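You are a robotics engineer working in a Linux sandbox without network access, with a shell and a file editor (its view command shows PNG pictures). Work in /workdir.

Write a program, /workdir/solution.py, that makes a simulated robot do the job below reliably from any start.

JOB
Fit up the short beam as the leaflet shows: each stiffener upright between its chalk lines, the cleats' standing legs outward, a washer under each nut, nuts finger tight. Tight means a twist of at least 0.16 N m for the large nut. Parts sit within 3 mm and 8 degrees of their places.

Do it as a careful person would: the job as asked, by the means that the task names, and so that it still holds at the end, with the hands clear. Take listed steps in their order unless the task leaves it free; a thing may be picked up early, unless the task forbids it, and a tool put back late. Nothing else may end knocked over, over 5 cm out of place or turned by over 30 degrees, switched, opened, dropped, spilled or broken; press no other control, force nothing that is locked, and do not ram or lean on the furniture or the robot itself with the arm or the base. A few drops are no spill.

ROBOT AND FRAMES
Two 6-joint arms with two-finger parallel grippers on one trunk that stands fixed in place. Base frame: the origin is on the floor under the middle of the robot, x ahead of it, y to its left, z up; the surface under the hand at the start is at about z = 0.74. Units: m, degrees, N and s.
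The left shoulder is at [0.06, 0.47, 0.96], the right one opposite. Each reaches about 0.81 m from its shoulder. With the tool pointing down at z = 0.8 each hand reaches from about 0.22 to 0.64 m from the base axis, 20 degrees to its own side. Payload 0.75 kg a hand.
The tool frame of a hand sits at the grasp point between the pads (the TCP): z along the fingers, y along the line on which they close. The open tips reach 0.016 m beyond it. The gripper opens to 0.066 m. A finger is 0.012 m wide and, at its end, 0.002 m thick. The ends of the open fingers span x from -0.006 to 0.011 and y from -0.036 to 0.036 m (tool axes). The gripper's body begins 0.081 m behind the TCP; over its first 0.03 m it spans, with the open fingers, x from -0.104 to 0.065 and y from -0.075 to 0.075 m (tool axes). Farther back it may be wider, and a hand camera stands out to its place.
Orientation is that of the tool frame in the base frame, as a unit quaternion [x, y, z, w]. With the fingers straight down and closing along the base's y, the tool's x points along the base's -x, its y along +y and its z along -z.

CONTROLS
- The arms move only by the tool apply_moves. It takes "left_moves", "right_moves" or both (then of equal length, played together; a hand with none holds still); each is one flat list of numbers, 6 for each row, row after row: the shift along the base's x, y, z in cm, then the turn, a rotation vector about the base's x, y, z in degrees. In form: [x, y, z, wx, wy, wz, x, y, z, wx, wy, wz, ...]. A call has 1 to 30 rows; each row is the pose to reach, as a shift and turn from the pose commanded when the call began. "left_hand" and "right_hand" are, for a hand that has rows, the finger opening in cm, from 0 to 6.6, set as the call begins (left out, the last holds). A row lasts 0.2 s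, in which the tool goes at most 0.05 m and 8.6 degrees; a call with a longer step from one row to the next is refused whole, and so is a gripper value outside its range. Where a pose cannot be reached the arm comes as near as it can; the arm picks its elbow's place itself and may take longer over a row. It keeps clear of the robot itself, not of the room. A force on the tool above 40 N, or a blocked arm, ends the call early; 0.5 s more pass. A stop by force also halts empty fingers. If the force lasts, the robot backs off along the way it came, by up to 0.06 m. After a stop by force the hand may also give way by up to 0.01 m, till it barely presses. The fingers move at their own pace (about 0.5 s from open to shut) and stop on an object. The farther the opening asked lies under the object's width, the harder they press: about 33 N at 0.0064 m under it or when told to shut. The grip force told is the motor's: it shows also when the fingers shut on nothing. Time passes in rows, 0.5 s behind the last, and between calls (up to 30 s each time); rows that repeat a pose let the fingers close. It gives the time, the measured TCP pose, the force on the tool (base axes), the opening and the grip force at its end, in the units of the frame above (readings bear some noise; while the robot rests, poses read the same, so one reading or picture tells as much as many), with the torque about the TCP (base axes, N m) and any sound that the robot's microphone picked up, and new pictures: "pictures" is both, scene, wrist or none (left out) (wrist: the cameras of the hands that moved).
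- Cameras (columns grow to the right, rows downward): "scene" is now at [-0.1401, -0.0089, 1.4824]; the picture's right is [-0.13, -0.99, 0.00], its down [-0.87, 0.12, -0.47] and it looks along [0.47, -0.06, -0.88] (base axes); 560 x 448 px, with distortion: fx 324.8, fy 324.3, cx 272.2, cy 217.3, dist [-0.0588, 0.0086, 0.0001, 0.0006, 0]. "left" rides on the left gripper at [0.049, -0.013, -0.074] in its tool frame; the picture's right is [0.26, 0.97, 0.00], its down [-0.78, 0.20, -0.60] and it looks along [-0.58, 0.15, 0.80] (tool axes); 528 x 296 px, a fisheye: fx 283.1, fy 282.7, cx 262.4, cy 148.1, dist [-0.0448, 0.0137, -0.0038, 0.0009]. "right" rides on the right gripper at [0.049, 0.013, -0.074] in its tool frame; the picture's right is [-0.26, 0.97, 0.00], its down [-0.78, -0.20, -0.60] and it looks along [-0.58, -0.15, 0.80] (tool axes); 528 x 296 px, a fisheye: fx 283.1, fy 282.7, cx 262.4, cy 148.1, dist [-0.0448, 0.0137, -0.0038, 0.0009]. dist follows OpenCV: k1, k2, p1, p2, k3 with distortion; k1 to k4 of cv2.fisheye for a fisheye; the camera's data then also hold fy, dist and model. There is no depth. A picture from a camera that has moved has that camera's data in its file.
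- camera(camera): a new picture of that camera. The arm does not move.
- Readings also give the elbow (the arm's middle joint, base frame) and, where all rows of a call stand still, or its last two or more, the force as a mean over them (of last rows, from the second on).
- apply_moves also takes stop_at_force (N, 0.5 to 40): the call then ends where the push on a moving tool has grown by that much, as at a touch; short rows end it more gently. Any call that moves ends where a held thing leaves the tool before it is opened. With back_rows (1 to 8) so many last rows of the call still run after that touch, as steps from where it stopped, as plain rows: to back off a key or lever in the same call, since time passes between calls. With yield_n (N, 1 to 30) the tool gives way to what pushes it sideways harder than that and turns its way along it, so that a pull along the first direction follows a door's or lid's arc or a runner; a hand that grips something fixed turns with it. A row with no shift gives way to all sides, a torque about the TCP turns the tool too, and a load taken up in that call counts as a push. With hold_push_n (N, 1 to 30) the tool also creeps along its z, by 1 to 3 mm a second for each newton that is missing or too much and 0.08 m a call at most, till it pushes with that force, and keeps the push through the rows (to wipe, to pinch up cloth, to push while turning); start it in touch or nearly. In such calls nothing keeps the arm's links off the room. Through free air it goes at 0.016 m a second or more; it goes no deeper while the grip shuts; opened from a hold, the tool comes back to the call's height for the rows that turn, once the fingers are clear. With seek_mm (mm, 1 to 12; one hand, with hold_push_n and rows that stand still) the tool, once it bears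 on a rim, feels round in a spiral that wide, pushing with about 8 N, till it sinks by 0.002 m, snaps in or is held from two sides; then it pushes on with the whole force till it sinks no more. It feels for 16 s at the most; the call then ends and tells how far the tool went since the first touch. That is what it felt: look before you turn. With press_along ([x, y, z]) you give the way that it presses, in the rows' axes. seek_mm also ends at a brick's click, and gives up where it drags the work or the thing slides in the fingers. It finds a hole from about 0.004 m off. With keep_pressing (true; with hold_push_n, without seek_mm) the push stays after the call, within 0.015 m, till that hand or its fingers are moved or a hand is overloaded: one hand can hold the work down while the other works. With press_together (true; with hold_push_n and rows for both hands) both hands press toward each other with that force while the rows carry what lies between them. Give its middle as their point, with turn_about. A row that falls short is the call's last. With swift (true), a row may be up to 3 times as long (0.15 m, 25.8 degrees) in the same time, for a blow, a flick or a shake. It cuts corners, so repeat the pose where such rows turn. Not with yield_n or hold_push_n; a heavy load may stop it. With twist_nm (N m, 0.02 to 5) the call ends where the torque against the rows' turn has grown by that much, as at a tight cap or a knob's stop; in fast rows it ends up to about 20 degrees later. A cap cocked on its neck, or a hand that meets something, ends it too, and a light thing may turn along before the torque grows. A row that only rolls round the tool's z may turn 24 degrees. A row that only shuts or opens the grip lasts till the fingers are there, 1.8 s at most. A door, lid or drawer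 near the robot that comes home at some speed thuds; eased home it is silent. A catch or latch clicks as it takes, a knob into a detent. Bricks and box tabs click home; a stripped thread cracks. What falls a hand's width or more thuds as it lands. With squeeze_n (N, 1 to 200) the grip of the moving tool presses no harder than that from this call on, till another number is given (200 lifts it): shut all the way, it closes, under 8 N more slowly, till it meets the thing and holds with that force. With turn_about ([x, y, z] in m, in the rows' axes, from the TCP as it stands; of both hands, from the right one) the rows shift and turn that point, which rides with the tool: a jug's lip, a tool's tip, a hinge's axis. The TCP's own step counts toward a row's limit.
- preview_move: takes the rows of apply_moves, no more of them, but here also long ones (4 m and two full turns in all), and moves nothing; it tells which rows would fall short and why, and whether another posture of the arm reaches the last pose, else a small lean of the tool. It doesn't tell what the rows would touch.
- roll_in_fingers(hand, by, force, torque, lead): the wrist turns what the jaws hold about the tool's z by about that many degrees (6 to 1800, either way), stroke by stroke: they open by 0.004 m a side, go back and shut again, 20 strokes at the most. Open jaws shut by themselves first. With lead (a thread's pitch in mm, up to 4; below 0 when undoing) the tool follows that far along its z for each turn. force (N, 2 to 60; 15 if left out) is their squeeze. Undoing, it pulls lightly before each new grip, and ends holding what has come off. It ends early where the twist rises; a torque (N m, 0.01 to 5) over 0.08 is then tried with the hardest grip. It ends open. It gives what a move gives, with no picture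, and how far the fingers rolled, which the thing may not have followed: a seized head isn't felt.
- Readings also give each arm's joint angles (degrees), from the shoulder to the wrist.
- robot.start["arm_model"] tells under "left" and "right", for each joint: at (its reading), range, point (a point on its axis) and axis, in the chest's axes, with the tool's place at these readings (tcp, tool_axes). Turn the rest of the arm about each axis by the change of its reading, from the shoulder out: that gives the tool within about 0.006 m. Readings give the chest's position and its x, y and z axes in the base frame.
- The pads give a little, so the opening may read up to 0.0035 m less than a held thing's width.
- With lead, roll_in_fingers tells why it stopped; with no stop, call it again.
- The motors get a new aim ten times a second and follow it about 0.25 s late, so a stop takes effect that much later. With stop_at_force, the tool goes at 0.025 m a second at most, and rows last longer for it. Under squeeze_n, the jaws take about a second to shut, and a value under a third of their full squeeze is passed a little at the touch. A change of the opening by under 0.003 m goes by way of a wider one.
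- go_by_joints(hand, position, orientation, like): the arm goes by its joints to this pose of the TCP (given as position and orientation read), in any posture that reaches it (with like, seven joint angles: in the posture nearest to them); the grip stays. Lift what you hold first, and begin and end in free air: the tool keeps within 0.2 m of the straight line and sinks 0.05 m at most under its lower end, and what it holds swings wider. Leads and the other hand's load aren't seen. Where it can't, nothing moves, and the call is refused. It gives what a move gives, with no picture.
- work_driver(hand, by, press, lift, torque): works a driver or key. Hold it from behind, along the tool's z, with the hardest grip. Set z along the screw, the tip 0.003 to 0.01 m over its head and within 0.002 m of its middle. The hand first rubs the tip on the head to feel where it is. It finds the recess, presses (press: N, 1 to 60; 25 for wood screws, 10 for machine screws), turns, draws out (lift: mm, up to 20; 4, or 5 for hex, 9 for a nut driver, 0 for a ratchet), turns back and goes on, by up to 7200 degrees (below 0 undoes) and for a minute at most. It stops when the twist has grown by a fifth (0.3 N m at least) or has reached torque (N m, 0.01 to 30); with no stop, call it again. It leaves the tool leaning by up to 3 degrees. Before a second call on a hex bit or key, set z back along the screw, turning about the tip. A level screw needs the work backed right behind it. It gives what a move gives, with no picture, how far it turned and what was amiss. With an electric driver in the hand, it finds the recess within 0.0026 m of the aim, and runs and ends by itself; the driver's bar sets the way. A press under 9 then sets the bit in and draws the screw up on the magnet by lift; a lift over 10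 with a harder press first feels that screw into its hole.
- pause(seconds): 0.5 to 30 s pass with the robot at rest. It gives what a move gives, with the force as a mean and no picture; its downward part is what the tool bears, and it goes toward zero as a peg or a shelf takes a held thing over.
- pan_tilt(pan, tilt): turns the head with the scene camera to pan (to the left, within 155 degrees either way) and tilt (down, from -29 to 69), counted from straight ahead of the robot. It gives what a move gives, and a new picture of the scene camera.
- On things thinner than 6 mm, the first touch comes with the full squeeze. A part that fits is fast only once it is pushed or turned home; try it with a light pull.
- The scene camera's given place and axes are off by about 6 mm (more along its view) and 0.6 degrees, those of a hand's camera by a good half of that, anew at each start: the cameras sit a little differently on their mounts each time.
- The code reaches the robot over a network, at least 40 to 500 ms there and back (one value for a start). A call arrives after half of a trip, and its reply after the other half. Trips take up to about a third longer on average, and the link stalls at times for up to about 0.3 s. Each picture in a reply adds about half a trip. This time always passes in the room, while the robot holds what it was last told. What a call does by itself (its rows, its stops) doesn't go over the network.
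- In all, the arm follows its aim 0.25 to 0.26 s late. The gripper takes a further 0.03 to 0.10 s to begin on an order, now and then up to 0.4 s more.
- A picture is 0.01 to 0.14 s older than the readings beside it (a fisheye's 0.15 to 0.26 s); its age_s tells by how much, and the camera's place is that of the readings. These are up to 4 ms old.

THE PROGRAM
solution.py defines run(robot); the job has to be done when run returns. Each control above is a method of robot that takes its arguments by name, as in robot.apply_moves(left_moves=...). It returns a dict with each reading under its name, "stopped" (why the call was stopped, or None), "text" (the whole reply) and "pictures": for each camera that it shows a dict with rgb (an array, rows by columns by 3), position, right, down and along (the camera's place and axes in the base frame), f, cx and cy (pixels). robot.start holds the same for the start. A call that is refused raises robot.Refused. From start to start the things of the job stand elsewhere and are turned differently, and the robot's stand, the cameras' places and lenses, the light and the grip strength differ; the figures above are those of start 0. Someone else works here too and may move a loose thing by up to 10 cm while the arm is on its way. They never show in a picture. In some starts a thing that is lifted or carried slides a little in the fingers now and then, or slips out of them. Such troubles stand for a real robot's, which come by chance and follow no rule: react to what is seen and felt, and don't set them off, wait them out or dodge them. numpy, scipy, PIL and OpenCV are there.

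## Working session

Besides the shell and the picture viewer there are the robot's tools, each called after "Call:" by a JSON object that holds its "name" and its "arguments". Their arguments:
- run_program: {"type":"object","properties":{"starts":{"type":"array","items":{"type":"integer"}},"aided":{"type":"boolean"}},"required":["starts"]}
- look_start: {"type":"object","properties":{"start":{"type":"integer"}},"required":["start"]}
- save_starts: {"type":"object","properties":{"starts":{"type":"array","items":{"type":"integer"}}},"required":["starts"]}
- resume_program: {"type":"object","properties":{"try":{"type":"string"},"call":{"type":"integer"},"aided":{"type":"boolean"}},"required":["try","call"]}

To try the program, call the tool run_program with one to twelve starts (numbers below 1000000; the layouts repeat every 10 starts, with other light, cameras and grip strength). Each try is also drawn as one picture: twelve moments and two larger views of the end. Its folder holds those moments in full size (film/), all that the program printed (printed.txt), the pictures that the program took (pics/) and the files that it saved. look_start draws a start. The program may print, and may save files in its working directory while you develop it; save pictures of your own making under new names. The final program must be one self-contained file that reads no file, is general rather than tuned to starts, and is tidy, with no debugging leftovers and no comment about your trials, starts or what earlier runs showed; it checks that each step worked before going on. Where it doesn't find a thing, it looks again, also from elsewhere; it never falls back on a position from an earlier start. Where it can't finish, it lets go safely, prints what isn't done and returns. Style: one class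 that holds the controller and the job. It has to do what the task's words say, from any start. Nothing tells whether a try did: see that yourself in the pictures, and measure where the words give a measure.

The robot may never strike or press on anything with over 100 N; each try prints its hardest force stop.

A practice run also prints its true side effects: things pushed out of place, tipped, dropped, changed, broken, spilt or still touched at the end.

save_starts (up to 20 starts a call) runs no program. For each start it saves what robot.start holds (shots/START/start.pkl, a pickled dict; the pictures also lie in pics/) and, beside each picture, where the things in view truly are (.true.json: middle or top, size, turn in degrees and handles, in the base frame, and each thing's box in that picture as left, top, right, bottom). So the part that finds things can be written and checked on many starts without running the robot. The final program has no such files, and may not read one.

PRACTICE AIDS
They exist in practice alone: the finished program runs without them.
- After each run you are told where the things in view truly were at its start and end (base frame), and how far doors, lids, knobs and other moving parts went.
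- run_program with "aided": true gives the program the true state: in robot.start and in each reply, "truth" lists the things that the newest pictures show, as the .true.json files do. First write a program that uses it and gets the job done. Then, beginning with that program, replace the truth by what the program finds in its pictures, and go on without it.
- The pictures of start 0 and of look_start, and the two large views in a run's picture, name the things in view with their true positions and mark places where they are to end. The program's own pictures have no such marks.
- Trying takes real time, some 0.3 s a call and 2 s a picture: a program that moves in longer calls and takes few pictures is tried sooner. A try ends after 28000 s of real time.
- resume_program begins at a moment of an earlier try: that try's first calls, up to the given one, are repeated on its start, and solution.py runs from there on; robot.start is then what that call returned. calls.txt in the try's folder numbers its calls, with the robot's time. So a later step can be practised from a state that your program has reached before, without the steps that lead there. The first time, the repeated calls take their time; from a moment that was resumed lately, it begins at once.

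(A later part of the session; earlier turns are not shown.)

```bash
cd /workdir; cat src/e_find.py
```

```text
    # ------------------------------------------------------------ finding things

    def add(self, kind, pose, holder=None, stray=False):
        """A stray has fallen, and may lie anywhere in any attitude. The allowance is how far along the beam
        the hand has to aim beside a stiffener's seat for it to end up there."""
        self.things.append(SimpleNamespace(kind=kind, pose=pose, holder=holder, stray=stray, seat=None,
                                           seen_close=False, confirmed=False, tight=False, allowance=0.0))
        return self.things[-1]

    def forget(self, part):
        self.things, self.searched = [thing for thing in self.things if thing is not part], False
        if part.stray and self.dropped is None:
            self.dropped = part.pose[:3, 3]

    def lose(self, part, point):
        """Forgets a part that has fallen from a point, and notes the place below it."""
        self.forget(part)
        over_beam = depth_in(placed(CHANNEL, self.beam)[0], point[None] + 0.03 * UP)[0] > 0
        self.dropped = np.r_[point[:2], self.beam[2, 3] + (WEB_TOP if over_beam else -BEARER)]

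    def all_of(self, kind):
        return [thing for thing in self.things if thing.kind == kind]

    def seat_of(self, part):
        return self.beam @ KINDS[part.kind].seats[part.seat]

    def loose(self, kind):
        return [part for part in self.all_of(kind) if part.seat is None]

    def missing(self, kind):
        return len(KINDS[kind].seats) - len(self.all_of(kind))

    def scene_picture(self):
        """A picture from the head, with its pose put right by the beam, and the parked hands masked out."""
        pic = picture(self.robot.camera(camera="scene")["pictures"]["scene"])
        spread = adjoint(inverse(self.beam) @ pic.pose) @ spread_of(0.008, 0.8)
        fit = search(pic, SHAPES["beam"], self.beam, spread, self.solids(fixed=False))
        if fit and fit.share > 0.5:
            pic.pose = self.beam @ inverse(fit.pose) @ pic.pose
        for hand in SIDE:
            cover_solids(pic, placed(hand_shape(hand, 0.066), self.tool(hand)), 4)
        return pic

    def find_workplace(self):
        """Finds the beam, the leaflet and the bench."""
        for pan, tilt in ((0, 50), (0, 42), (15, 55), (-15, 55)):
            fit = find_beam(picture(self.robot.pan_tilt(pan=pan, tilt=tilt)["pictures"]["scene"]))
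            if fit:
                break
        else:
            raise RuntimeError("the beam was not found")
        self.beam = self.beam_guess = level((*fit.pose[:2, 3], BENCH_Z + BEARER), wrap(yaw_of(fit.pose), np.pi))
        pic = self.scene_picture()
        cover_solids(pic, placed(SHAPES["beam"], self.beam), 1)
        if fit := find_leaflet(pic, self.beam):
            cover_solids(pic, placed(SHAPES["leaflet"], self.add("leaflet", fit.pose).pose))
        self.bench = find_bench(pic, self.beam)

    def notice_fixtures(self, pic):
        """Adds the washers' rack and the stiffeners' holders, with what they hold, if they are still unknown."""
        for kind, count, form, content in (("rack", 1, "rack", "washer"), ("holder", 1, "full holder", "stiffener"),
                                           ("holder", 2, "full holder", "stiffener")):
            if len(self.all_of(kind)) >= count or not self.missing(content):
                continue
            view = copied(pic)
            cover_solids(view, self.solids(fixed=False) + placed(SHAPES["beam"], self.beam), 1)
            keep_to(view, self.bench)
            if fit := find_fixture(view, form, self.beam):
                fixture = self.add(kind, level((*fit.pose[:2, 3], self.beam[2, 3] - BEARER), yaw_of(fit.pose)))
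                for place in (PEGS if kind == "rack" else [SLOT])[:self.missing(content)]:
                    self.add(content, fixture.pose @ place, fixture)

    def notice_stowed(self, pic):
        """Adds a stiffener that has fallen back into its holder, or a washer onto a peg of the rack."""
        for holder in self.all_of("holder"):
            if self.missing("stiffener") and self.is_new("stiffener", holder.pose @ SLOT):
                fit = search(pic, SHAPES["full holder"], holder.pose, spread_of((0.002, 0.002, 0.0005), 0.5))
                if fit and fit.size > 30 and fit.share > 0.8 and rim_shade(pic, fit.pose) < 0.85:
                    self.add("stiffener", holder.pose @ SLOT, holder)
        for rack, peg in product(self.all_of("rack"), PEGS):
            if self.missing("washer") and self.is_new("washer", rack.pose @ peg):
                spread = spread_of((0.003, 0.003, 0.0005), 0.5)
                fit = search(pic, SHAPES["washer"], rack.pose @ peg, spread, self.solids(rack))
                if fit and fit.quality > 0.6 and self.convincing_stray(pic, "washer", fit):
                    self.add("washer", level(fit.pose[:3, 3]), rack)

    def convincing(self, pic, kind, fit):
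        if kind == "nut" and not pic.fisheye and (fit.quality < 0.56 or darkness(pic, self.beam, fit.pose) > 0.7):
            return False
        if kind == "nut" and pic.fisheye and self.on_bench(fit.pose):
            return fit.size > 8 and fit.share > 0.7 and contrast(pic, fit.pose) < 0.68
        return fit.size > 4 and fit.share > 0.66 and fit.quality > 0.48

    def ground(self, *without):
        return ground_map(self.solids(*without), self.beam[2, 3] - BEARER)

    def search_area(self, pic):
        """The room over the bench; a hand's camera also sees the strip that the robot hides from its head."""
        return hull(np.r_[self.bench.corners, self.bench.corners - (0.05 * pic.fisheye, 0, 0)])

    def is_new(self, kind, pose):
        """Whether a place is neither that of a known part nor one where a close look has just found none."""
        others = self.all_of(kind) + [part for part in self.refuted if part.kind == kind]
        return all(middles_apart(kind, part.pose, pose) > 0.018 for part in others)

    def spot(self, pic, kind, known):
        """The poses of what looks like a part of a kind on the bench, best first; of the things known only these."""
        pic, area, found = copied(pic), self.search_area(pic), []
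        cover_solids(pic, self.solids(*known, fixed=False))
        cover_solids(pic, placed(SHAPES["beam"], self.beam), 1)
        keep_to(pic, area)
        for fit in scan(pic, kind, self.beam, area):
            others = [body for pose in found for body in placed(SHAPES[kind], shifted(pose, -0.002 * UP))]
            if self.convincing(pic, kind, fit) and clearance(SHAPES[kind], fit.pose, others) > -0.001:
                found.append(level((*fit.pose[:2, 3], self.beam[2, 3] - BEARER), yaw_of(fit.pose)))
        return found

    def unexplained(self, pic, kind, *without):
        """A picture without the known things; of those on which a part of this kind may lie, only without the edges."""
        pic, solids, light = copied(pic), self.solids(*without), not KINDS[kind].mass
        mask_edges(pic, SHAPES["beam"], self.beam, solids)
        for thing in self.things:
            if any(thing is other for other in without):
                continue
            below = self.dropped is not None and apart(thing.pose, frame(self.dropped)) < 0.12
            bears = (thing.kind == "cleat" and below) if kind == "stiffener" else (thing.kind == "rack" and light)
            if thing.seat is not None or bears:
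                mask_edges(pic, SHAPES[thing.kind], thing.pose, solids)
            else:
                cover_solids(pic, placed(SHAPES[thing.kind], thing.pose), 3)
        return pic

    @staticmethod
    def convincing_stray(pic, kind, fit):
        """Whether a fit rests on enough edges, and on edges that run in more than one direction."""
        length = np.ptp(SHAPES[kind].edges[:, :2]) * pic.focal[0] / np.linalg.norm((fit.pose - pic.pose)[:3, 3])
        least, most = np.linalg.eigvalsh(fit.info[:3, :3])[1:]
        if kind == "nut" and contrast(pic, fit.pose) > 0.85 or fit.size < length * (0.7 if kind == "washer" else 0.35):
            return False
        ample = min(fit.size / 150, 1) * pic.fisheye * (KINDS[kind].mass > 0)
        return (fit.share > 0.78 - 0.08 * ample and fit.quality > 0.45 - 0.03 * ample
                and least > most * (0.03 if pic.fisheye else 0.18))

    def spans_beam(self, kind, fit):
        """Whether a fit is that of a stiffener standing square in the beam, where the flanges hide its ends."""
        pose = inverse(self.beam) @ fit.pose
        within = (np.abs(pose[:3, 3] - WEB_TOP * UP) < (0.004, 0.13, 0.003)).all() and abs(pose[0, 0]) > 0.98
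        return kind == "stiffener" and within and lean_of(pose) < 3 * DEG and fit.share > 0.92 and fit.size > 40

    def strays_in(self, view, kind, area, leaning, *without):
        """The convincing fits of a fallen part within an area of an unexplained picture, best first."""
        fits = rummage(view, kind, self.ground(*without), area, self.solids(*without), leaning)
        return [fit for fit in fits if self.convincing_stray(view, kind, fit) or self.spans_beam(kind, fit)]

    def notice(self, pic, kind):
        """Adds the loose parts of a kind that a picture shows, in place of any that have gone from the bench."""
        strays_only, heavy = kind in ("stiffener", "washer"), KINDS[kind].mass > 0
        if (strays_only or self.dropped is not None) and self.missing(kind) and (pic.fisheye or heavy):
            for leaning in (False, True)[:1 + pic.fisheye]:
                for fit in self.strays_in(self.unexplained(pic, kind), kind, self.search_area(pic), leaning):
                    if self.is_new(kind, fit.pose):
                        self.add(kind, fit.pose, stray=True)
                        return
        if strays_only:
            return
        known = [part for part in self.loose(kind) if self.on_bench(part.pose) and not part.stray]
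        found, view = self.spot(pic, kind, known), copied(pic)
        cover_solids(view, self.solids(*known), 1)
        gone = [part for part in known if all(apart(part.pose, pose) > 0.018 for pose in found)
                and in_view(view, pixels_of(view, part.pose[None, :3, 3]), 10)[0]]
        for pose in found[:len(KINDS[kind].seats)]:
            if self.is_new(kind, pose):
                if not self.missing(kind) and gone:
                    self.forget(gone.pop())
                if self.missing(kind):
                    self.add(kind, pose, stray=self.dropped is not None)

    def notice_seated(self, pic, kind):
        """Adds a part that has fallen right onto its studs."""
        for index, rise in product(self.open_seats(kind), (0.012, 0.006, 0.0) if kind == "nut" else (0.0,)):
            seat = KINDS[kind].seats[index]
            pose = shifted(self.beam @ seat, rise * UP)
            likely = self.dropped is not None and (kind != "nut" or apart(pose, frame(self.dropped)) < 0.03)
            if likely and kind != "stiffener" and self.missing(kind) and index in self.open_seats(kind):
                part = self.add(kind, pose)
                part.seat = index
                if kind == "nut" and not self.sight_nut(pic, part, 0.78):
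                    self.forget(part)
                elif kind != "nut" and not self.is_seated(pic, part, seat, share=0.78):
                    self.forget(part)

    def survey(self):
        for hand in SIDE:
            self.park(hand)
        pic = self.scene_picture()
        self.notice_fixtures(pic)
        for kind in ("nut", "cleat", "stiffener", "washer"):
            if self.missing(kind) or any(self.on_bench(part.pose) for part in self.loose(kind)):
                self.notice(pic, kind)

    def peer_at(self, point, distance=0.17, shun=None):
        """Brings the better placed hand's camera to look at a point, if need be from aside of the line that is the
        x axis of a pose. Gives its picture, or None."""
        views = []
        for hand, tilt, turn in product(SIDE, (-20, -5, 10, 25, 40), (0, 40, -40, 90, -90)):
            tool = pointing(point, bearing_of(hand, point) + turn * DEG, tilt * DEG)
            tool = tool @ frame((0.3 * distance, 0, -distance))
            for _ in range(3):
                tool = tool @ frame(np.array([0.4, 0, -1]) * (self.aloft(hand, tool) - tool)[2, 3])
            strain = self.strain(hand, tool)
            if strain < 0.9 and self.room(hand, 0.066, tool, self.solids()) > 0.01:
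                aside = 1 if shun is None else np.linalg.norm((inverse(shun) @ tool @ MOUNT[hand])[1:3, 3]) / 0.1
                cost = strain + (tilt + 20) / 40 + abs(turn) / 90 + 4 * max(1 - aside, 0)
                views.append(SimpleNamespace(hand=hand, tool=tool, cost=cost))
        if not views:
            return None
        view = cheapest(views)
        self.use(view.hand)
        self.travel(view.hand, view.tool, opening=0.066, look=True)
        return self.look(view.hand)

    def identify(self, pics, part):
        """Finds how a part lies about its believed place, as all the pictures bear out best. Tells if it is there."""
        kind, middle, solids, options = part.kind, middle_of(part.kind, part.pose), self.solids(part), []
        views = [self.unexplained(pic, kind, part) for pic in pics]
        reach = np.array([1, 1, 4]) * (0.06 if KINDS[kind].mass else 0.025)
        for leaning, view in product((False, True), views):
            if leaning and options and cheapest(options).share > 0.85:
                break
            fits = self.strays_in(view, kind, box(middle - reach, middle + reach), leaning, part)[:12]
            believed = search(view, SHAPES[kind], part.pose, spread_of(0.001, 0.5), solids)
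            for fit in fits + [believed] * bool(believed and believed.share > 0.88 and believed.size > 18):
                checks = [refine(other, SHAPES[kind], fit.pose, spread_of(0.0015, 1), solids) for other in views]
                checks = [check for check in checks if check and check.size > 0.3 * fit.size]
                if (share := min((check.share for check in checks), default=0)) > 0.62:
                    cost = -sum(check.value - 0.3 * check.size for check in checks)
                    options.append(SimpleNamespace(pose=fit.pose, share=share, cost=cost))
        if options:
            part.pose, part.stray, part.seen_close = cheapest(options).pose, True, True
        return bool(options)

    def confirm(self, part):
        """Looks closely at a part from two sides; if it is not there, what else the pictures show takes its place."""
        pics, shun, part.seen_close = [], None, False
        while len(pics) < 2 and not part.seen_close:
            if not (pic := self.peer_at(middle_of(part.kind, part.pose), 0.14, shun)):
                break
            pics, shun = pics + [pic], frame(pic.pose[:3, 3], part.pose[:3, :3])
            self.sight_part(pic, part, 0.025)
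        part.confirmed = part.seen_close or self.identify(pics, part)
        if not part.confirmed:
            self.forget(part)
            self.refuted.append(part)
            for pic in pics[-1:]:
                self.notice(pic, part.kind)

    def scout(self, kind):
        """Searches where a part fell, then with the head, then with the hands' cameras in the beam and all over."""
        x, y, z = self.beam[:3, 3]
        points, self.refuted = [None], []
        if self.dropped is not None:
            below = [holder.pose for holder in self.all_of("holder") if apart(holder.pose, frame(self.dropped)) < 0.04]
            beside = [carry(pose, (0, aside, 0)) for pose in below for aside in (-0.07, 0.07) if kind == "stiffener"]
            in_beam = list(carry(self.beam, [(0, along, WEB_TOP) for along in (-0.12, 0.12, 0)]))
            points = [self.dropped, *beside, None, *in_beam]
        grid = np.array([(row, y + across, z - BEARER) for across in (-0.24, -0.06, 0.12, 0.3, 0.48, -0.42)
                         for row in (max(self.bench.low[0], 0.22) + 0.03, x - 0.12, x + 0.02, x + 0.14)])
        near = np.linalg.norm(grid - self.dropped, axis=1) if self.dropped is not None else grid[:, 0]
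        for point in points + list(grid[np.argsort(near, kind="stable")]):
            checked = self.all_of(kind)
            if point is None:
                self.survey()
            elif pic := self.peer_at(point):
                self.notice_fixtures(pic)
                self.notice_stowed(pic)
                self.notice_seated(pic, kind)
                self.notice(pic, kind)
            for _ in range(4):
                if fresh := [part for part in self.loose(kind) if all(part is not other for other in checked)]:
                    checked.append(fresh[0])
                    self.confirm(fresh[0])
            if not self.missing(kind):
                self.dropped = None
                break
        else:
            self.dropped = self.beam[:3, 3] + WEB_TOP * UP if self.dropped is None else self.dropped
        self.searched = True

    def look(self, hand):
        """The hand's picture, with the camera's pose checked against the beam and what it holds found anew."""
        arm, pic = self.arms[hand], self.hand_picture(hand)
        rest = copied(pic)
        if arm.part:
            thing, tool = SHAPES[arm.part.kind], self.tool(hand)
            spread = adjoint(inverse(arm.hold)) @ spread_of((0.001, 0.0003, 0.001), (1, 1.5, 0.4))
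            fits = [search(pic, thing, tool @ arm.hold, spread * (k, 1, k, 1, k, 1)) for k in (1, 4)]
            fit = max(filter(None, fits), key=lambda fit: fit.value + 2 * (fit is fits[0]), default=None)
            if fit and fit.share > 0.6:
                arm.hold = inverse(tool) @ fit.pose
            cover_solids(rest, placed(thing, tool @ arm.hold), 3)
        self.sight_beam(hand, rest)
        pic.pose = rest.pose
        return pic

    def sight_stray(self, pic, part):
        """Like sight_part, for a fallen part whose attitude is known."""
        kind, view = part.kind, self.unexplained(pic, part.kind, part)
        fit = polish_fallen(view, kind, part.pose, self.ground(part), self.solids(part))
        if not fit or fit.share < 0.62 or middles_apart(kind, fit.pose, part.pose) > 0.008:
            return False
        if np.linalg.norm(gap(part.pose, fit.pose)[3:]) < np.pi / 2:
            part.pose = fit.pose
        return True

    def sight_part(self, pic, part, reach=0.012):
        """Finds a resting part's exact pose near where it is believed to be. Returns whether it is there."""
        if part.stray:
            return part.seen_close and self.sight_stray(pic, part)
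        kind, pose, blockers = part.kind, part.pose, self.solids(part)
        if kind == "stiffener" and part.holder:
            kind, pose, blockers = "full holder", part.pose @ inverse(SLOT), []
        within = 180 if kind == "nut" or part.kind != "stiffener" and not part.seen_close else 8
        found = hunt(pic, edge_field(pic), SHAPES[kind], pose, yaws_of(kind, within), reach)
        fits = [polish(pic, SHAPES[kind], start, blockers, 0.001) for _, start in [(0, pose)] + found[:3]]
        fit = max(filter(None, fits), key=lambda fit: fit.value, default=None)
        expected = fit and part.kind == "stiffener" and apart(fit.pose, pose) < 0.006 and fit.share > 0.62
        if not fit or not (self.convincing(pic, kind, fit) or expected):
            return False
        if kind == "full holder":
            part.holder.pose, fit.pose = fit.pose, fit.pose @ SLOT
            fit = refine(pic, SHAPES["stiffener"], fit.pose, spread_of((0.0005, 0.0003, 0.0003), 0.2),
                         self.solids(part), reaches=(4, 3)) or fit
        turn = wrap(yaw_of(fit.pose) - yaw_of(part.pose), PERIOD[part.kind] * DEG) * (part.kind != "washer")
        part.pose, part.seen_close = level(fit.pose[:3, 3], yaw_of(part.pose) + turn), True
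        return True
```

```bash
cd /workdir; cat src/c_vision.py
```

```text
# ---------------------------------------------------------------- pictures and edge fitting

def picture(data):
    u, _, v = np.linalg.svd(np.array([data["right"], data["down"], data["along"]], float).T)
    rgb = np.asarray(data["rgb"], np.float32)
    return SimpleNamespace(pose=frame(data["position"], u @ v), focal=np.array([data["f"], data.get("fy", data["f"])]),
                           centre=np.array([data["cx"], data["cy"]]), lens=np.array(data["dist"], float),
                           fisheye=data["model"] == "fisheye", rgb=cv2.GaussianBlur(rgb, (0, 0), 0.6),
                           free=np.ones(rgb.shape[:2], np.uint8))


def copied(pic):
    return SimpleNamespace(**{**vars(pic), "free": pic.free.copy()})


def project(pic, points):
    """Pixels of points that are given in the camera's frame."""
    x, y, z = np.moveaxis(np.atleast_2d(points), -1, 0)
    k = pic.lens
    if pic.fisheye:
        radius = np.hypot(x, y) + 1e-12
        angle = np.arctan2(radius, z)
        square = np.minimum(angle ** 2, 2.5)
        scale = angle * (1 + square * (k[0] + square * (k[1] + square * (k[2] + square * k[3])))) / radius
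        return np.stack([x * scale, y * scale], -1) * pic.focal + pic.centre
    x, y = x / np.maximum(z, 1e-3), y / np.maximum(z, 1e-3)
    square = np.minimum(x * x + y * y, 3)
    scale = 1 + square * (k[0] + square * (k[1] + square * k[4]))
    return np.stack([x * scale + 2 * k[2] * x * y + k[3] * (square + 2 * x * x),
                     y * scale + 2 * k[3] * x * y + k[2] * (square + 2 * y * y)], -1) * pic.focal + pic.centre


def pixels_of(pic, points):
    return project(pic, carry(inverse(pic.pose), points))


def points_at(pic, pixels, height):
    """Where the rays through these pixels meet a level plane."""
    matrix = np.array([[pic.focal[0], 0, pic.centre[0]], [0, pic.focal[1], pic.centre[1]], [0, 0, 1]])
    undistort = cv2.fisheye.undistortPoints if pic.fisheye else cv2.undistortPoints
    flat = undistort(np.atleast_2d(pixels).astype(float)[:, None], matrix, pic.lens)[:, 0]
    rays = np.c_[flat, np.ones(len(flat))] @ pic.pose[:3, :3].T
    return pic.pose[:3, 3] + rays * ((height - pic.pose[2, 3]) / np.minimum(rays[:, 2], -1e-3))[:, None]


def sample(image, pixels):
    pixels = pixels.astype(np.float32)
    return cv2.remap(image, pixels[..., 0], pixels[..., 1], cv2.INTER_LINEAR, borderMode=cv2.BORDER_REPLICATE)


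def in_view(pic, pixels, border=2):
    size = np.array(pic.free.shape[::-1])
    inside = ((pixels > border) & (pixels < size - 1 - border)).all(-1)
    index = np.where(inside[..., None], pixels + 0.5, 0).astype(int)
    return inside & (pic.free[index[..., 1], index[..., 0]] > 0)


def cover(pic, points, margin=2):
    """Marks the outline of a convex body, given in the camera's frame, as not to be looked at."""
    points = points[points[:, 2] > 0.002]
    if len(points) > 2:
        outline = cv2.convexHull(np.rint(project(pic, points)).astype(np.int32))
        cv2.fillConvexPoly(pic.free, outline, 0)
        cv2.polylines(pic.free, [outline], True, 0, 2 * margin + 1)


def cover_solids(pic, solids, margin=2):
    for body in solids:
        cover(pic, carry(inverse(pic.pose), wire(body, 0.02)), margin)


def hidden(solids, eye, points, shrink):
    result = np.zeros(len(points), bool)
    for planes in (body.planes for body in solids):
        slope = (points - eye) @ planes[:, :3].T
        cross = -(planes[:, :3] @ eye + planes[:, 3] + shrink) / np.where(np.abs(slope) < 1e-12, 1e-12, slope)
        result |= np.where(slope < 0, cross, 0).max(1) < np.minimum(np.where(slope >= 0, cross, 1).min(1), 1)
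    return result


def facing_edges(thing, eye):
    """The edge samples that the thing itself does not hide from an eye in its frame."""
    tables = [thing.edges]
    for foot, top, radius in thing.posts:
        axis = (top - foot) / np.linalg.norm(top - foot)
        out = eye - foot - axis * ((eye - foot) @ axis)
        share = radius / np.linalg.norm(out)
        if share < 0.7:
            for side in (-1, 1):
                offset = share * (out * share + side * np.cross(axis, out) * np.sqrt(1 - share ** 2))
                tables.append(line(foot + offset, top + offset))
    edges = np.vstack(tables)
    return edges[~hidden(thing.solids, eye, edges[:, :3], 0.0003)]


def seen_edges(pic, thing, pose, blockers):
    edges = facing_edges(thing, (inverse(pose) @ pic.pose)[:3, 3])
    points = carry(pose, edges[:, :3])
    ahead = (points - pic.pose[:3, 3]) @ pic.pose[:3, 2] > 0.01
    return edges[ahead & in_view(pic, pixels_of(pic, points)) & ~hidden(blockers, pic.pose[:3, 3], points, 0.0002)]


def linearise(pic, pose, edges):
    """Pixels, normals and weights of edge samples, and how a twist of the thing moves them across."""
    view = inverse(pic.pose) @ pose
    points = carry(view, edges[:, :3])
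    pixels = project(pic, points)
    slope = np.stack([(project(pic, points + 1e-5 * view[:3, i]) - pixels) / 1e-5 for i in range(3)], 2)
    along = np.einsum("nij,nj->ni", slope, edges[:, 3:6])
    length = np.linalg.norm(along, axis=1) + 1e-9
    normals = np.c_[-along[:, 1], along[:, 0]] / length[:, None]
    across = np.einsum("ni,nij->nj", normals, slope)
    return pixels, normals, edges[:, 7] * np.minimum(length / 5, 1), np.c_[across, np.cross(edges[:, :3], across)]


def edge_peaks(pic, pixels, normals, bright, reach):
    """For each pixel step across each sample: the exact offset of an edge there, and how sure it is."""
    track = pixels[:, None] + np.arange(-reach - 3, reach + 4.0)[None, :, None] * normals[:, None]
    aside = 1.2 * np.c_[normals[:, 1], -normals[:, 0]][:, None]
    colour = sum(sample(pic.rgb, track + k * aside) for k in (-1, 0, 1)) / 3
    step = np.sqrt((((colour[:, 3:-1] - colour[:, 1:-3]) / 2) ** 2).mean(2))
    light = colour[..., 1:].mean(2)
    ridge = np.maximum(2 * light[:, 2:-2] - light[:, :-4] - light[:, 4:], 0) / 4
    strength = np.where(bright[:, None] > 0, ridge, step)
    before, here, after = strength[:, :-2], strength[:, 1:-1], strength[:, 2:]
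    known = in_view(pic, track[:, 3:-3], 0)
    peak = (here > before) & (here >= after) & (here > 1.5) & known
    offset = np.arange(-reach, reach + 1) + peak * 0.5 * (before - after) / np.minimum(before - 2 * here + after, -1e-6)
    return offset, peak * np.minimum(here / 10, 1) ** 0.7, known


def refine(pic, thing, guess, spread, blockers=(), start=None, reaches=(6, 3, 3)):
    """Fits a thing's pose to the picture. The columns of spread are its likely twists from the guess."""
    state = np.zeros(spread.shape[1]) if start is None else start
    for reach in reaches:
        pose = guess @ twist(spread @ state)
        edges = seen_edges(pic, thing, pose, blockers)
        if len(edges) < 6:
            return None
        pixels, normals, weight, slope = linearise(pic, pose, edges)
        offset, sure, _ = edge_peaks(pic, pixels, normals, edges[:, 6], reach)
        effect, step, each = slope @ spread, np.zeros_like(state), np.arange(len(edges))
        for scale in np.geomspace(max(reach / 2, 1), max(reach / 6, 0.6), 5):
            match = sure / (1 + ((offset - (effect @ step)[:, None]) / scale) ** 2) ** 2
            best = each, match.argmax(1)
            trust = weight * match[best] / max(scale, 0.7) ** 2
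            step = np.linalg.solve((effect.T * trust) @ effect + np.eye(len(state)),
                                   effect.T @ (trust * offset[best]) - state)
        state = state + step
    miss = offset[best] - effect @ step
    score = weight @ (sure[best] * np.exp(-0.5 * (miss / 0.8) ** 2))
    return SimpleNamespace(pose=guess @ twist(spread @ state), state=state, info=(slope.T * trust) @ slope,
                           size=weight.sum(), value=score - 0.5 * state @ state, quality=score / weight.sum(),
                           share=weight @ ((np.abs(miss) < 1.2) & (sure[best] > 0)) / weight.sum())


def search(pic, thing, guess, spread, blockers=(), tries=4):
    """Like refine, but first samples the whole spread for the best starting poses."""
    edges = seen_edges(pic, thing, guess, blockers)
    if len(edges) < 6:
        return None
    pixels, normals, weight, slope = linearise(pic, guess, edges)
    effect = slope @ spread
    _, gains, ways = np.linalg.svd(effect * np.sqrt(weight / weight.sum())[:, None], full_matrices=False)
    reach = int(np.clip(3 * np.linalg.norm(effect, axis=1).max(), 4, 70))
    _, sure, known = edge_peaks(pic, pixels, normals, edges[:, 6], reach)
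    reward = np.where(known, 3.2 * cv2.GaussianBlur(sure.astype(np.float32), (9, 1), 1.3), 0.15)

    def ranked(states):
        index = np.clip(np.rint(states @ effect.T + reach), 0, 2 * reach).astype(int)
        return states[np.argsort(0.5 * (states ** 2).sum(1) - reward[np.arange(len(edges)), index] @ weight)]

    random = np.random.default_rng(0)
    states = np.r_[np.zeros((1, len(gains))), random.normal(size=(3000, len(gains))) * 1.2 * (gains > 1)] @ ways
    for jitter in (2, 1, 0.5):
        kept = ranked(states)[:60]
        noise = random.normal(size=(25 * len(kept), len(gains))) * np.minimum(jitter / (gains + 1e-9), 0.5)
        states = np.r_[kept, np.repeat(kept, 25, 0) + noise @ ways]
    states, fits = ranked(states), []
    while len(states) and len(fits) < tries:
        fits.append(refine(pic, thing, guess, spread, blockers, states[0], (5, 3, 3)))
        states = states[((states - states[0]) @ effect.T) ** 2 @ weight > 6 * weight.sum()]
    return max(filter(None, fits), key=lambda fit: fit.value, default=None)


def spread_of(shift, turn):
    """A spread from standard deviations of shift (m) and turn (degrees), each one number or three."""
    return np.diag(np.r_[np.broadcast_to(shift, 3), np.broadcast_to(turn, 3) * DEG])


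def edge_field(pic):
    """The edges' directions as doubled angles, so that blurring keeps them; nothing where the picture is covered."""
    gx, gy = (cv2.Sobel(pic.rgb, cv2.CV_32F, *way, scale=1 / 8) for way in ((1, 0), (0, 1)))
    xx, yy, xy = (gx * gx).mean(2), (gy * gy).mean(2), (gx * gy).mean(2)
    return np.dstack([xx - yy, 2 * xy]) * (pic.free / (xx + yy + 9))[..., None]


def doubled(normals, weight):
    """What the edge field at these samples is multiplied with for their mean match."""
    x, y = normals.T
    return (np.c_[x * x - y * y, 2 * x * y] * weight[:, None]).ravel() / weight.sum()


def hunt(pic, field, thing, centre, yaws, half):
    """Tries a thing all over a level square round a pose, at each further yaw. Gives (match, pose), best first."""
    distance = np.linalg.norm(centre[:3, 3] - pic.pose[:3, 3])
    step = max(np.ptp(thing.edges[:, :2]) / 50, 1.3 * distance / pic.focal[0], half / 14)
    blur = 0.55 * step * pic.focal[0] / distance
    field = cv2.GaussianBlur(field, (0, 0), blur) * np.hypot(blur, 1)
    shifts = np.array(list(product(np.arange(-(half // step), half // step + 1) * step, repeat=2)), np.float32)
    results = []
    for yaw in yaws:
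        pose = frame(centre[:3, 3], rot_z(yaw) @ centre[:3, :3])
        edges = facing_edges(thing, (inverse(pose) @ pic.pose)[:3, 3])
        edges = edges[::len(edges) // 90 + 1]
        pixels, normals, weight, _ = linearise(pic, pose, edges)
        points = carry(pose, edges[:, :3])
        slope = np.array([(pixels_of(pic, points + 0.001 * way) - pixels).ravel() / 0.001 for way in np.eye(3)[:2]])
        track = (shifts @ slope.astype(np.float32)).reshape(len(shifts), -1, 2) + pixels.astype(np.float32)
        seen = cv2.remap(field, track, None, cv2.INTER_LINEAR).reshape(len(shifts), -1)
        match = seen @ doubled(normals, weight)
        results.append((match.max(), shifted(pose, np.r_[shifts[match.argmax()], 0])))
    return sorted(results, key=lambda result: -result[0])


def yaws_of(kind, within=180):
    """The turns to try for a thing, close enough that one of them fits its outline."""
    span = min(PERIOD[kind], 2 * within)
    count = int(np.ceil(span / (10 if kind in ("cleat", "washer", "nut") else 5)))
    return (np.arange(count) - count // 2) * span / count * DEG


def polish(pic, thing, pose, blockers=(), height=0.0006):
    """Refines a resting thing's pose from what hunt found."""
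    spread = np.kron(np.eye(2), pose[:3, :3].T) @ spread_of((0.002, 0.002, height), (0.2, 0.2, 3))
    return search(pic, thing, pose, spread, blockers, tries=2)


def tones(pic, beam):
    """The picture's colours as multiples of the bench's colour."""
    pixels = np.argwhere(pic.free[::4, ::4])[:, ::-1] * 4
    points = points_at(pic, pixels, beam[2, 3] - BEARER)
    near = (np.linalg.norm(points - beam[:3, 3], axis=1) < 0.5) & (np.abs(points[:, 0] - beam[0, 3]) < 0.22)
    colours = pic.rgb[pixels[near, 1], pixels[near, 0]] if near.sum() > 50 else pic.rgb.reshape(-1, 3)
    return pic.rgb / np.maximum(np.median(colours, 0), 1)


def find_bench(pic, beam):
    """The room over the bench as a solid: it spans the large plain patches of the bench's colour."""
    tone = tones(pic, beam)
    plain = (np.abs(tone - 1).max(2) < 0.35) & (np.ptp(tone, axis=2) < 0.15) & (pic.free > 0)
    plain &= np.linalg.norm(edge_field(pic), axis=2) < 0.45
    _, labels, stats, centres = cv2.connectedComponentsWithStats(cv2.erode(plain.astype(np.uint8), np.ones((3, 3))), 4)
    height = beam[2, 3] - BEARER
    areas = stats[:, 4] * (np.abs(points_at(pic, centres, height) - beam[:3, 3]) < (0.3, 0.5, 1)).all(1)
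    large = np.isin(labels, 1 + np.flatnonzero(areas[1:] > 0.3 * areas[1:].max()))
    points = points_at(pic, np.argwhere(cv2.dilate(large.astype(np.uint8), np.ones((5, 5))))[:, ::-1], height)
    points[:, 0] = np.minimum(points[:, 0], FARTHEST)
    return hull(np.r_[points, points + 0.2 * UP])


def keep_to(pic, area):
    """Marks all but the floor of a solid as not to be looked at."""
    points = points_at(pic, np.argwhere(pic.free >= 0)[:, ::-1], area.low[2]) + 0.01 * UP
    pic.free &= (depth_in(area, points) > 0).reshape(pic.free.shape)


def find_fixture(pic, kind, beam, cell=0.003):
    """The fit of the pale strip on the bench that is most like the rack, or like a full holder; or None."""
    floor = beam[2, 3] - BEARER
    grid = np.dstack(np.broadcast_arrays(np.arange(0.15, 0.9, cell)[:, None], np.arange(-0.7, 0.7, cell), floor))
    pixels = pixels_of(pic, grid + 0.004 * UP)
    light = sample(tones(pic, beam).mean(2), pixels)
    ratio = light / np.maximum(cv2.morphologyEx(light, cv2.MORPH_OPEN, np.ones((21, 21))), 0.9)
    pale = np.clip((ratio - 1.15) / 0.3, 0, 1) * in_view(pic, pixels)
    size, offsets, found = SHAPES[kind].edges[:, :2].max(0), cell * (np.indices((87, 87)).T - 43)[..., ::-1], []
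    for yaw in np.arange(-90, 90, 3) * DEG:
        beyond = (np.abs(offsets @ rot_z(yaw)[:2, :2]) - size).max(2)
        inside, round_it = beyond < 0, (beyond > 0.003) & (beyond < 0.012)
        match = cv2.filter2D(pale, -1, inside / inside.sum() - round_it / round_it.sum())
        found.append((match.max(), level(grid.reshape(-1, 3)[match.argmax()], yaw)))
    match, pose = max(found, key=lambda result: result[0])
    fit = search(pic, SHAPES[kind], pose, spread_of((0.003, 0.004, 0.0005), (0.1, 0.1, 1.5)))
    return fit if fit and fit.share > 0.55 and (match > 0.55 if kind == "rack" else 0.13 < match < 0.62) else None


def scan(pic, kind, beam, area):
    """Fits of a part that stands on the bench within an area (a solid), best first. A nut must be dark."""
    thing, dark = SHAPES[kind], tones(pic, beam).mean(2) < (0.62 if kind == "nut" else np.inf)
    field = edge_field(pic) * cv2.dilate(dark.astype(np.uint8) * pic.free, np.ones((9, 9)))[..., None]
    size, tall = np.ptp(thing.edges[:, :2]), thing.edges[:, 2].max()
    pixels = np.argwhere(np.linalg.norm(field, axis=2) > 0.5)[:, ::-1]
    points = points_at(pic, pixels, beam[2, 3] - BEARER + tall / 2) if len(pixels) else np.zeros((0, 3))
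    points = points[depth_in(area, points) > 0]
    half, found = np.clip(size / 3, 0.012, 0.035), []
    cells, counts = np.unique(np.rint(points[:, :2] / (1.5 * half)), axis=0, return_counts=True)
    for cell, count in sorted(zip(cells.tolist(), counts), key=lambda item: -item[1])[:80]:
        centre = np.r_[np.array(cell) * 1.5 * half, beam[2, 3] - BEARER]
        if count > 0.4 * half * pic.focal[0] / np.linalg.norm(centre - pic.pose[:3, 3]):
            found += hunt(pic, field, thing, level(centre), yaws_of(kind), half)[:3]
    starts = []
    for _, pose in sorted(found, key=lambda result: -result[0]):
        if len(starts) < 24 and sum(apart(pose, other) < size / 3 for other in starts) < 3:
            starts.append(pose)
    fits = (polish(pic, thing, pose) for pose in starts)
    return sorted(filter(None, fits), key=lambda fit: -fit.value)


def darkness(pic, beam, pose):
    """The brightness of a nut's top against the bench's."""
    top = pixels_of(pic, carry(pose, ring((0, 0, NUT_TALL), 0.01)[:, :3]))
    return np.median(sample(tones(pic, beam).mean(2), top[None]))


def contrast(pic, pose):
    """The brightness of a nut against what lies round it."""
    corners = pixels_of(pic, carry(pose, SHAPES["nut"].solids[0].corners))
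    middle, light, masks = corners.mean(0), pic.rgb.mean(2), []
    for scale in (0.9, 1.2, 1.7):
        outline = cv2.convexHull(np.rint(middle + scale * (corners - middle)).astype(np.int32))
        masks.append(cv2.fillConvexPoly(np.zeros_like(pic.free), outline, 1) * pic.free > 0)
    inner, outer = light[masks[0]], light[masks[2] & ~masks[1]]
    return np.median(inner) / max(np.percentile(outer, 70), 1) if min(len(inner), len(outer)) > 4 else np.inf


def rim_shade(pic, holder):
    """The brightness of a holder's pale rim where a stiffener in it would hide it, against that of the near rim."""
    rim = np.array(list(product(np.linspace(-0.06, 0.06, 13), (-0.012, -0.01, -0.008, 0.008, 0.01, 0.012), [0.012])))
    pixels, eye = pixels_of(pic, carry(holder, rim)), (inverse(holder) @ pic.pose)[:3, 3]
    light, seen = sample(pic.rgb.mean(2), pixels[None])[0], in_view(pic, pixels)
    far = light[seen & hidden(placed(SHAPES["stiffener"], SLOT), eye, rim, 0.001)]
    near = light[seen & (rim[:, 1] * eye[1] > 0)]
    return np.median(far) / max(np.median(near), 1) if min(len(far), len(near)) > 5 else np.inf


def cells_of(points):
    """The cells of a ground map under these points."""
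    return np.clip(np.rint((points[..., :2] + (0, 0.8)) / 0.002), 0, (499, 799)).astype(np.int32)


def ground_map(solids, floor):
    """The heights on which a falling part comes to rest, all over the workplace; and those for a part that slides
    over the bench, and so may get beneath the beam."""
    heights = np.full((2, 500, 800), floor, np.float32)
    for body in sorted(solids, key=lambda body: body.high[2]):
        for layer in heights[:1 + (body.low[2] < floor + 0.008)]:
            cv2.fillConvexPoly(layer, cv2.convexHull(cells_of(body.corners)[:, ::-1].copy()), float(body.high[2]))
    return heights


def lifts_to_ground(ground, kind, pose, shifts):
    """For each level shift of a part, how far it must rise to rest on the ground. Its rim may overlap a little."""
    points = carry(pose, filling(kind))
    points[:, :2] += 0.12 * (points.mean(0) - points)[:, :2]
    cells = (cells_of(points) @ (800, 1))[None] + (np.rint(shifts / 0.002).astype(int) @ (800, 1))[:, None]
    sliding = points[:, 2].min() < ground[0, 0, 0] + 0.03 and lies_evenly(kind, pose, 0.5 * DEG)
    return (ground[int(sliding)].take(cells, mode="clip") - points[:, 2].astype(np.float32)).max(1)


def grounded(ground, kind, pose):
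    return shifted(pose, lifts_to_ground(ground, kind, pose, np.zeros((1, 2)))[0] * UP)


def mask_edges(pic, thing, pose, blockers):
    """Marks the edges of a known thing as not to be looked at."""
    edges = seen_edges(pic, thing, pose, blockers)
    ends = [np.rint(pixels_of(pic, carry(pose, edges[:, :3] + k * edges[:, 3:6]))) for k in (-0.5, 0.5)]
    cv2.polylines(pic.free, np.stack(ends, 1).astype(np.int32), False, 0, 3 if pic.fisheye else 2)


def is_propped(ground, kind, pose):
    """Whether a part can rest askew like this: on more than an even floor, with its weight between its supports."""
    points = carry(grounded(ground, kind, pose), filling(kind))
    nearby = cv2.dilate(ground[0], np.ones((5, 5)))[tuple(cells_of(points).T)]
    touching = points[:, 2] < nearby + 0.004
    if not touching.any() or np.ptp(nearby[touching]) < 0.002:
        return False
    supports = cv2.convexHull(points[touching, :2].astype(np.float32))
    return cv2.pointPolygonTest(supports, points[:, :2].mean(0), True) > -0.003


def attitudes(kind, leaning):
    """The ways in which a fallen part may be turned, lying evenly or else leaning."""
    rings = ((18, 8), (38, 12), (58, 12)) if kind == "washer" else ((19, 8), (34, 4))
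    leans = [rot_z(way) @ rot_x(lean * DEG) @ rot_z(-way) for lean, count in rings
             for way in np.arange(count) * 2 * np.pi / count]
    for index, rest in enumerate(RESTS[kind][:1 if leaning and kind == "nut" else None]):
        span = 180 if kind == "nut" and index else PERIOD[kind]
        for lean, yaw in product(leans if leaning else [np.eye(3)], np.arange(0, span, 15 - 5 * (kind == "stiffener"))):
            yield rot_z(yaw * DEG) @ lean @ rest


def hunt_fallen(pic, field, kind, ground, centre, half, leaning):
    """Like hunt, for a part that has fallen on the ground about a point, in any attitude."""
    thing, middle, distance = SHAPES[kind], filling(kind).mean(0), np.linalg.norm(centre - pic.pose[:3, 3])
    step = max(1.3 * distance / pic.focal[0], half / 11)
    blur = 0.55 * step * pic.focal[0] / distance
    field = cv2.GaussianBlur(field, (0, 0), blur) * np.hypot(blur, 1)
    shifts, results = np.array(list(product(np.arange(-(half // step), half // step + 1) * step, repeat=2))), []
    for axes in attitudes(kind, leaning):
        pose = frame(centre - axes @ middle, axes)
        moves = np.c_[shifts, lifts_to_ground(ground, kind, pose, shifts)]
        moves = moves[moves[:, 2] > moves[:, 2].min() + 0.001] if leaning else moves
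        if len(moves):
            edges = facing_edges(thing, (inverse(pose) @ pic.pose)[:3, 3])
            edges = edges[::len(edges) // 60 + 1]
            _, normals, weight, _ = linearise(pic, pose, edges)
            track = pixels_of(pic, carry(pose, edges[:, :3]) + moves[:, None]).astype(np.float32)
            seen = cv2.remap(field, track, None, cv2.INTER_LINEAR).reshape(len(moves), -1)
            match = seen @ doubled(normals, weight)
            results.append((match.max(), shifted(pose, moves[match.argmax()])))
    return results


def polish_fallen(pic, kind, pose, ground, blockers):
    """Refines a fallen part's pose: lying evenly in one of its rests, or askew if that can be and fits far better."""
    thing, middle = SHAPES[kind], frame(filling(kind).mean(0))
    askew, fits = search(pic, thing, pose, spread_of(0.0035, 7), blockers, tries=3), []
    for start in (pose, askew.pose) if askew else ():
        up = start[:3, :3] @ RESTS[kind][rest_of(kind, start)][2]
        if up[2] > 0.85:
            evened = moved(start @ middle, np.r_[0, 0, 0, np.cross(up, UP) / np.sinc(np.arccos(min(up[2], 1)) / np.pi)])
            flips = [np.eye(3), rot_x(np.pi)][:1 + (kind == "stiffener" and rest_of(kind, start) > 0)]
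            fits += [polish(pic, thing, grounded(ground, kind, evened @ frame(axes=flip) @ inverse(middle)), blockers)
                     for flip in flips]
    even = max(filter(None, fits), key=lambda fit: fit.value, default=None)
    if askew and (not even or askew.value > even.value + 0.08 * askew.size):
        height = (askew.pose - grounded(ground, kind, askew.pose))[2, 3]
        if abs(height) < 0.012 and is_propped(ground, kind, askew.pose):
            return askew
    return even


def rummage(pic, kind, ground, area, blockers, leaning):
    """Fits of a fallen part within an area (a solid), wherever the picture has unexplained edges; best first."""
    field, size = edge_field(pic), np.ptp(SHAPES[kind].edges[:, :2])
    pixels, floor = np.argwhere(np.linalg.norm(field, axis=2) > 0.5)[:, ::-1], ground.min()
    half, places, found = np.clip(size / 2.3, 0.014, 0.05), [], []
    heights = (floor, floor + BEARER + WEB_TOP)[leaning and not KINDS[kind].mass:]
    for height in heights if len(pixels) else ():
        points = points_at(pic, pixels, height + size / 8)
        points = points[(depth_in(area, points) > 0) & (abs(ground[0][tuple(cells_of(points).T)] - height) < 0.04)]
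        for cell, count in zip(*np.unique(np.rint(points[:, :2] / (1.4 * half)), axis=0, return_counts=True)):
            centre = np.r_[cell * 1.4 * half, height + size / 8]
            places.append((count * np.linalg.norm(centre - pic.pose[:3, 3]) / (half * pic.focal[0]), centre))
    for density, centre in sorted(places, key=lambda place: -place[0])[:int(0.02 / half ** 2)]:
        if density > 0.6:
            found += hunt_fallen(pic, field, kind, ground, centre, half, leaning)
    starts = []
    for _, pose in sorted(found, key=lambda result: -result[0]):
        if len(starts) < 20 and sum(apart(pose, other) < size / 4 for other in starts) < size / 0.014:
            starts.append(pose)
    fits = (polish_fallen(pic, kind, pose, ground, blockers) for pose in starts)
    return sorted(filter(None, fits), key=lambda fit: -fit.value)


def find_leaflet(pic, beam):
    thing = SHAPES["leaflet"]
    found = hunt(pic, edge_field(pic), thing, shifted(beam, (0.23, 0, -BEARER)), yaws_of("leaflet", 30), 0.18)
    fits = [search(pic, thing, pose, spread_of((0.012, 0.012, 0.0005), (0.05, 0.05, 3))) for _, pose in found[:3]]
    return max((fit for fit in fits if fit and fit.share > 0.8), key=lambda fit: fit.value, default=None)


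def find_beam(pic):
    """The beam's fit in a scene picture: it is the largest red patch within the arms' reach."""
    red, green, blue = np.moveaxis(pic.rgb, 2, 0)
    mask = ((red > 1.4 * green) & (green > 0.85 * blue) & (red > 50)).astype(np.uint8)
    mask = cv2.morphologyEx(cv2.morphologyEx(mask, cv2.MORPH_CLOSE, np.ones((3, 3))), cv2.MORPH_OPEN, np.ones((7, 7)))
    _, _, stats, centres = cv2.connectedComponentsWithStats(mask)
    patches = [(area, point) for area, point in zip(stats[1:, 4], points_at(pic, centres, BENCH_Z + 0.06)[1:])
               if 0.25 < point[0] < 0.85 and abs(point[1]) < 0.5]
    if not patches:
        return None
    x, y, _ = max(patches, key=lambda patch: patch[0])[1]
    found = hunt(pic, edge_field(pic), SHAPES["beam"], level((x, y, BENCH_Z + BEARER)), yaws_of("beam"), 0.04)
    fits = [search(pic, SHAPES["beam"], pose, spread_of((0.008, 0.008, 0.001), (0.1, 0.1, 2))) for _, pose in found[:2]]
    return max((fit for fit in fits if fit and fit.share > 0.6), key=lambda fit: fit.value, default=None)
```

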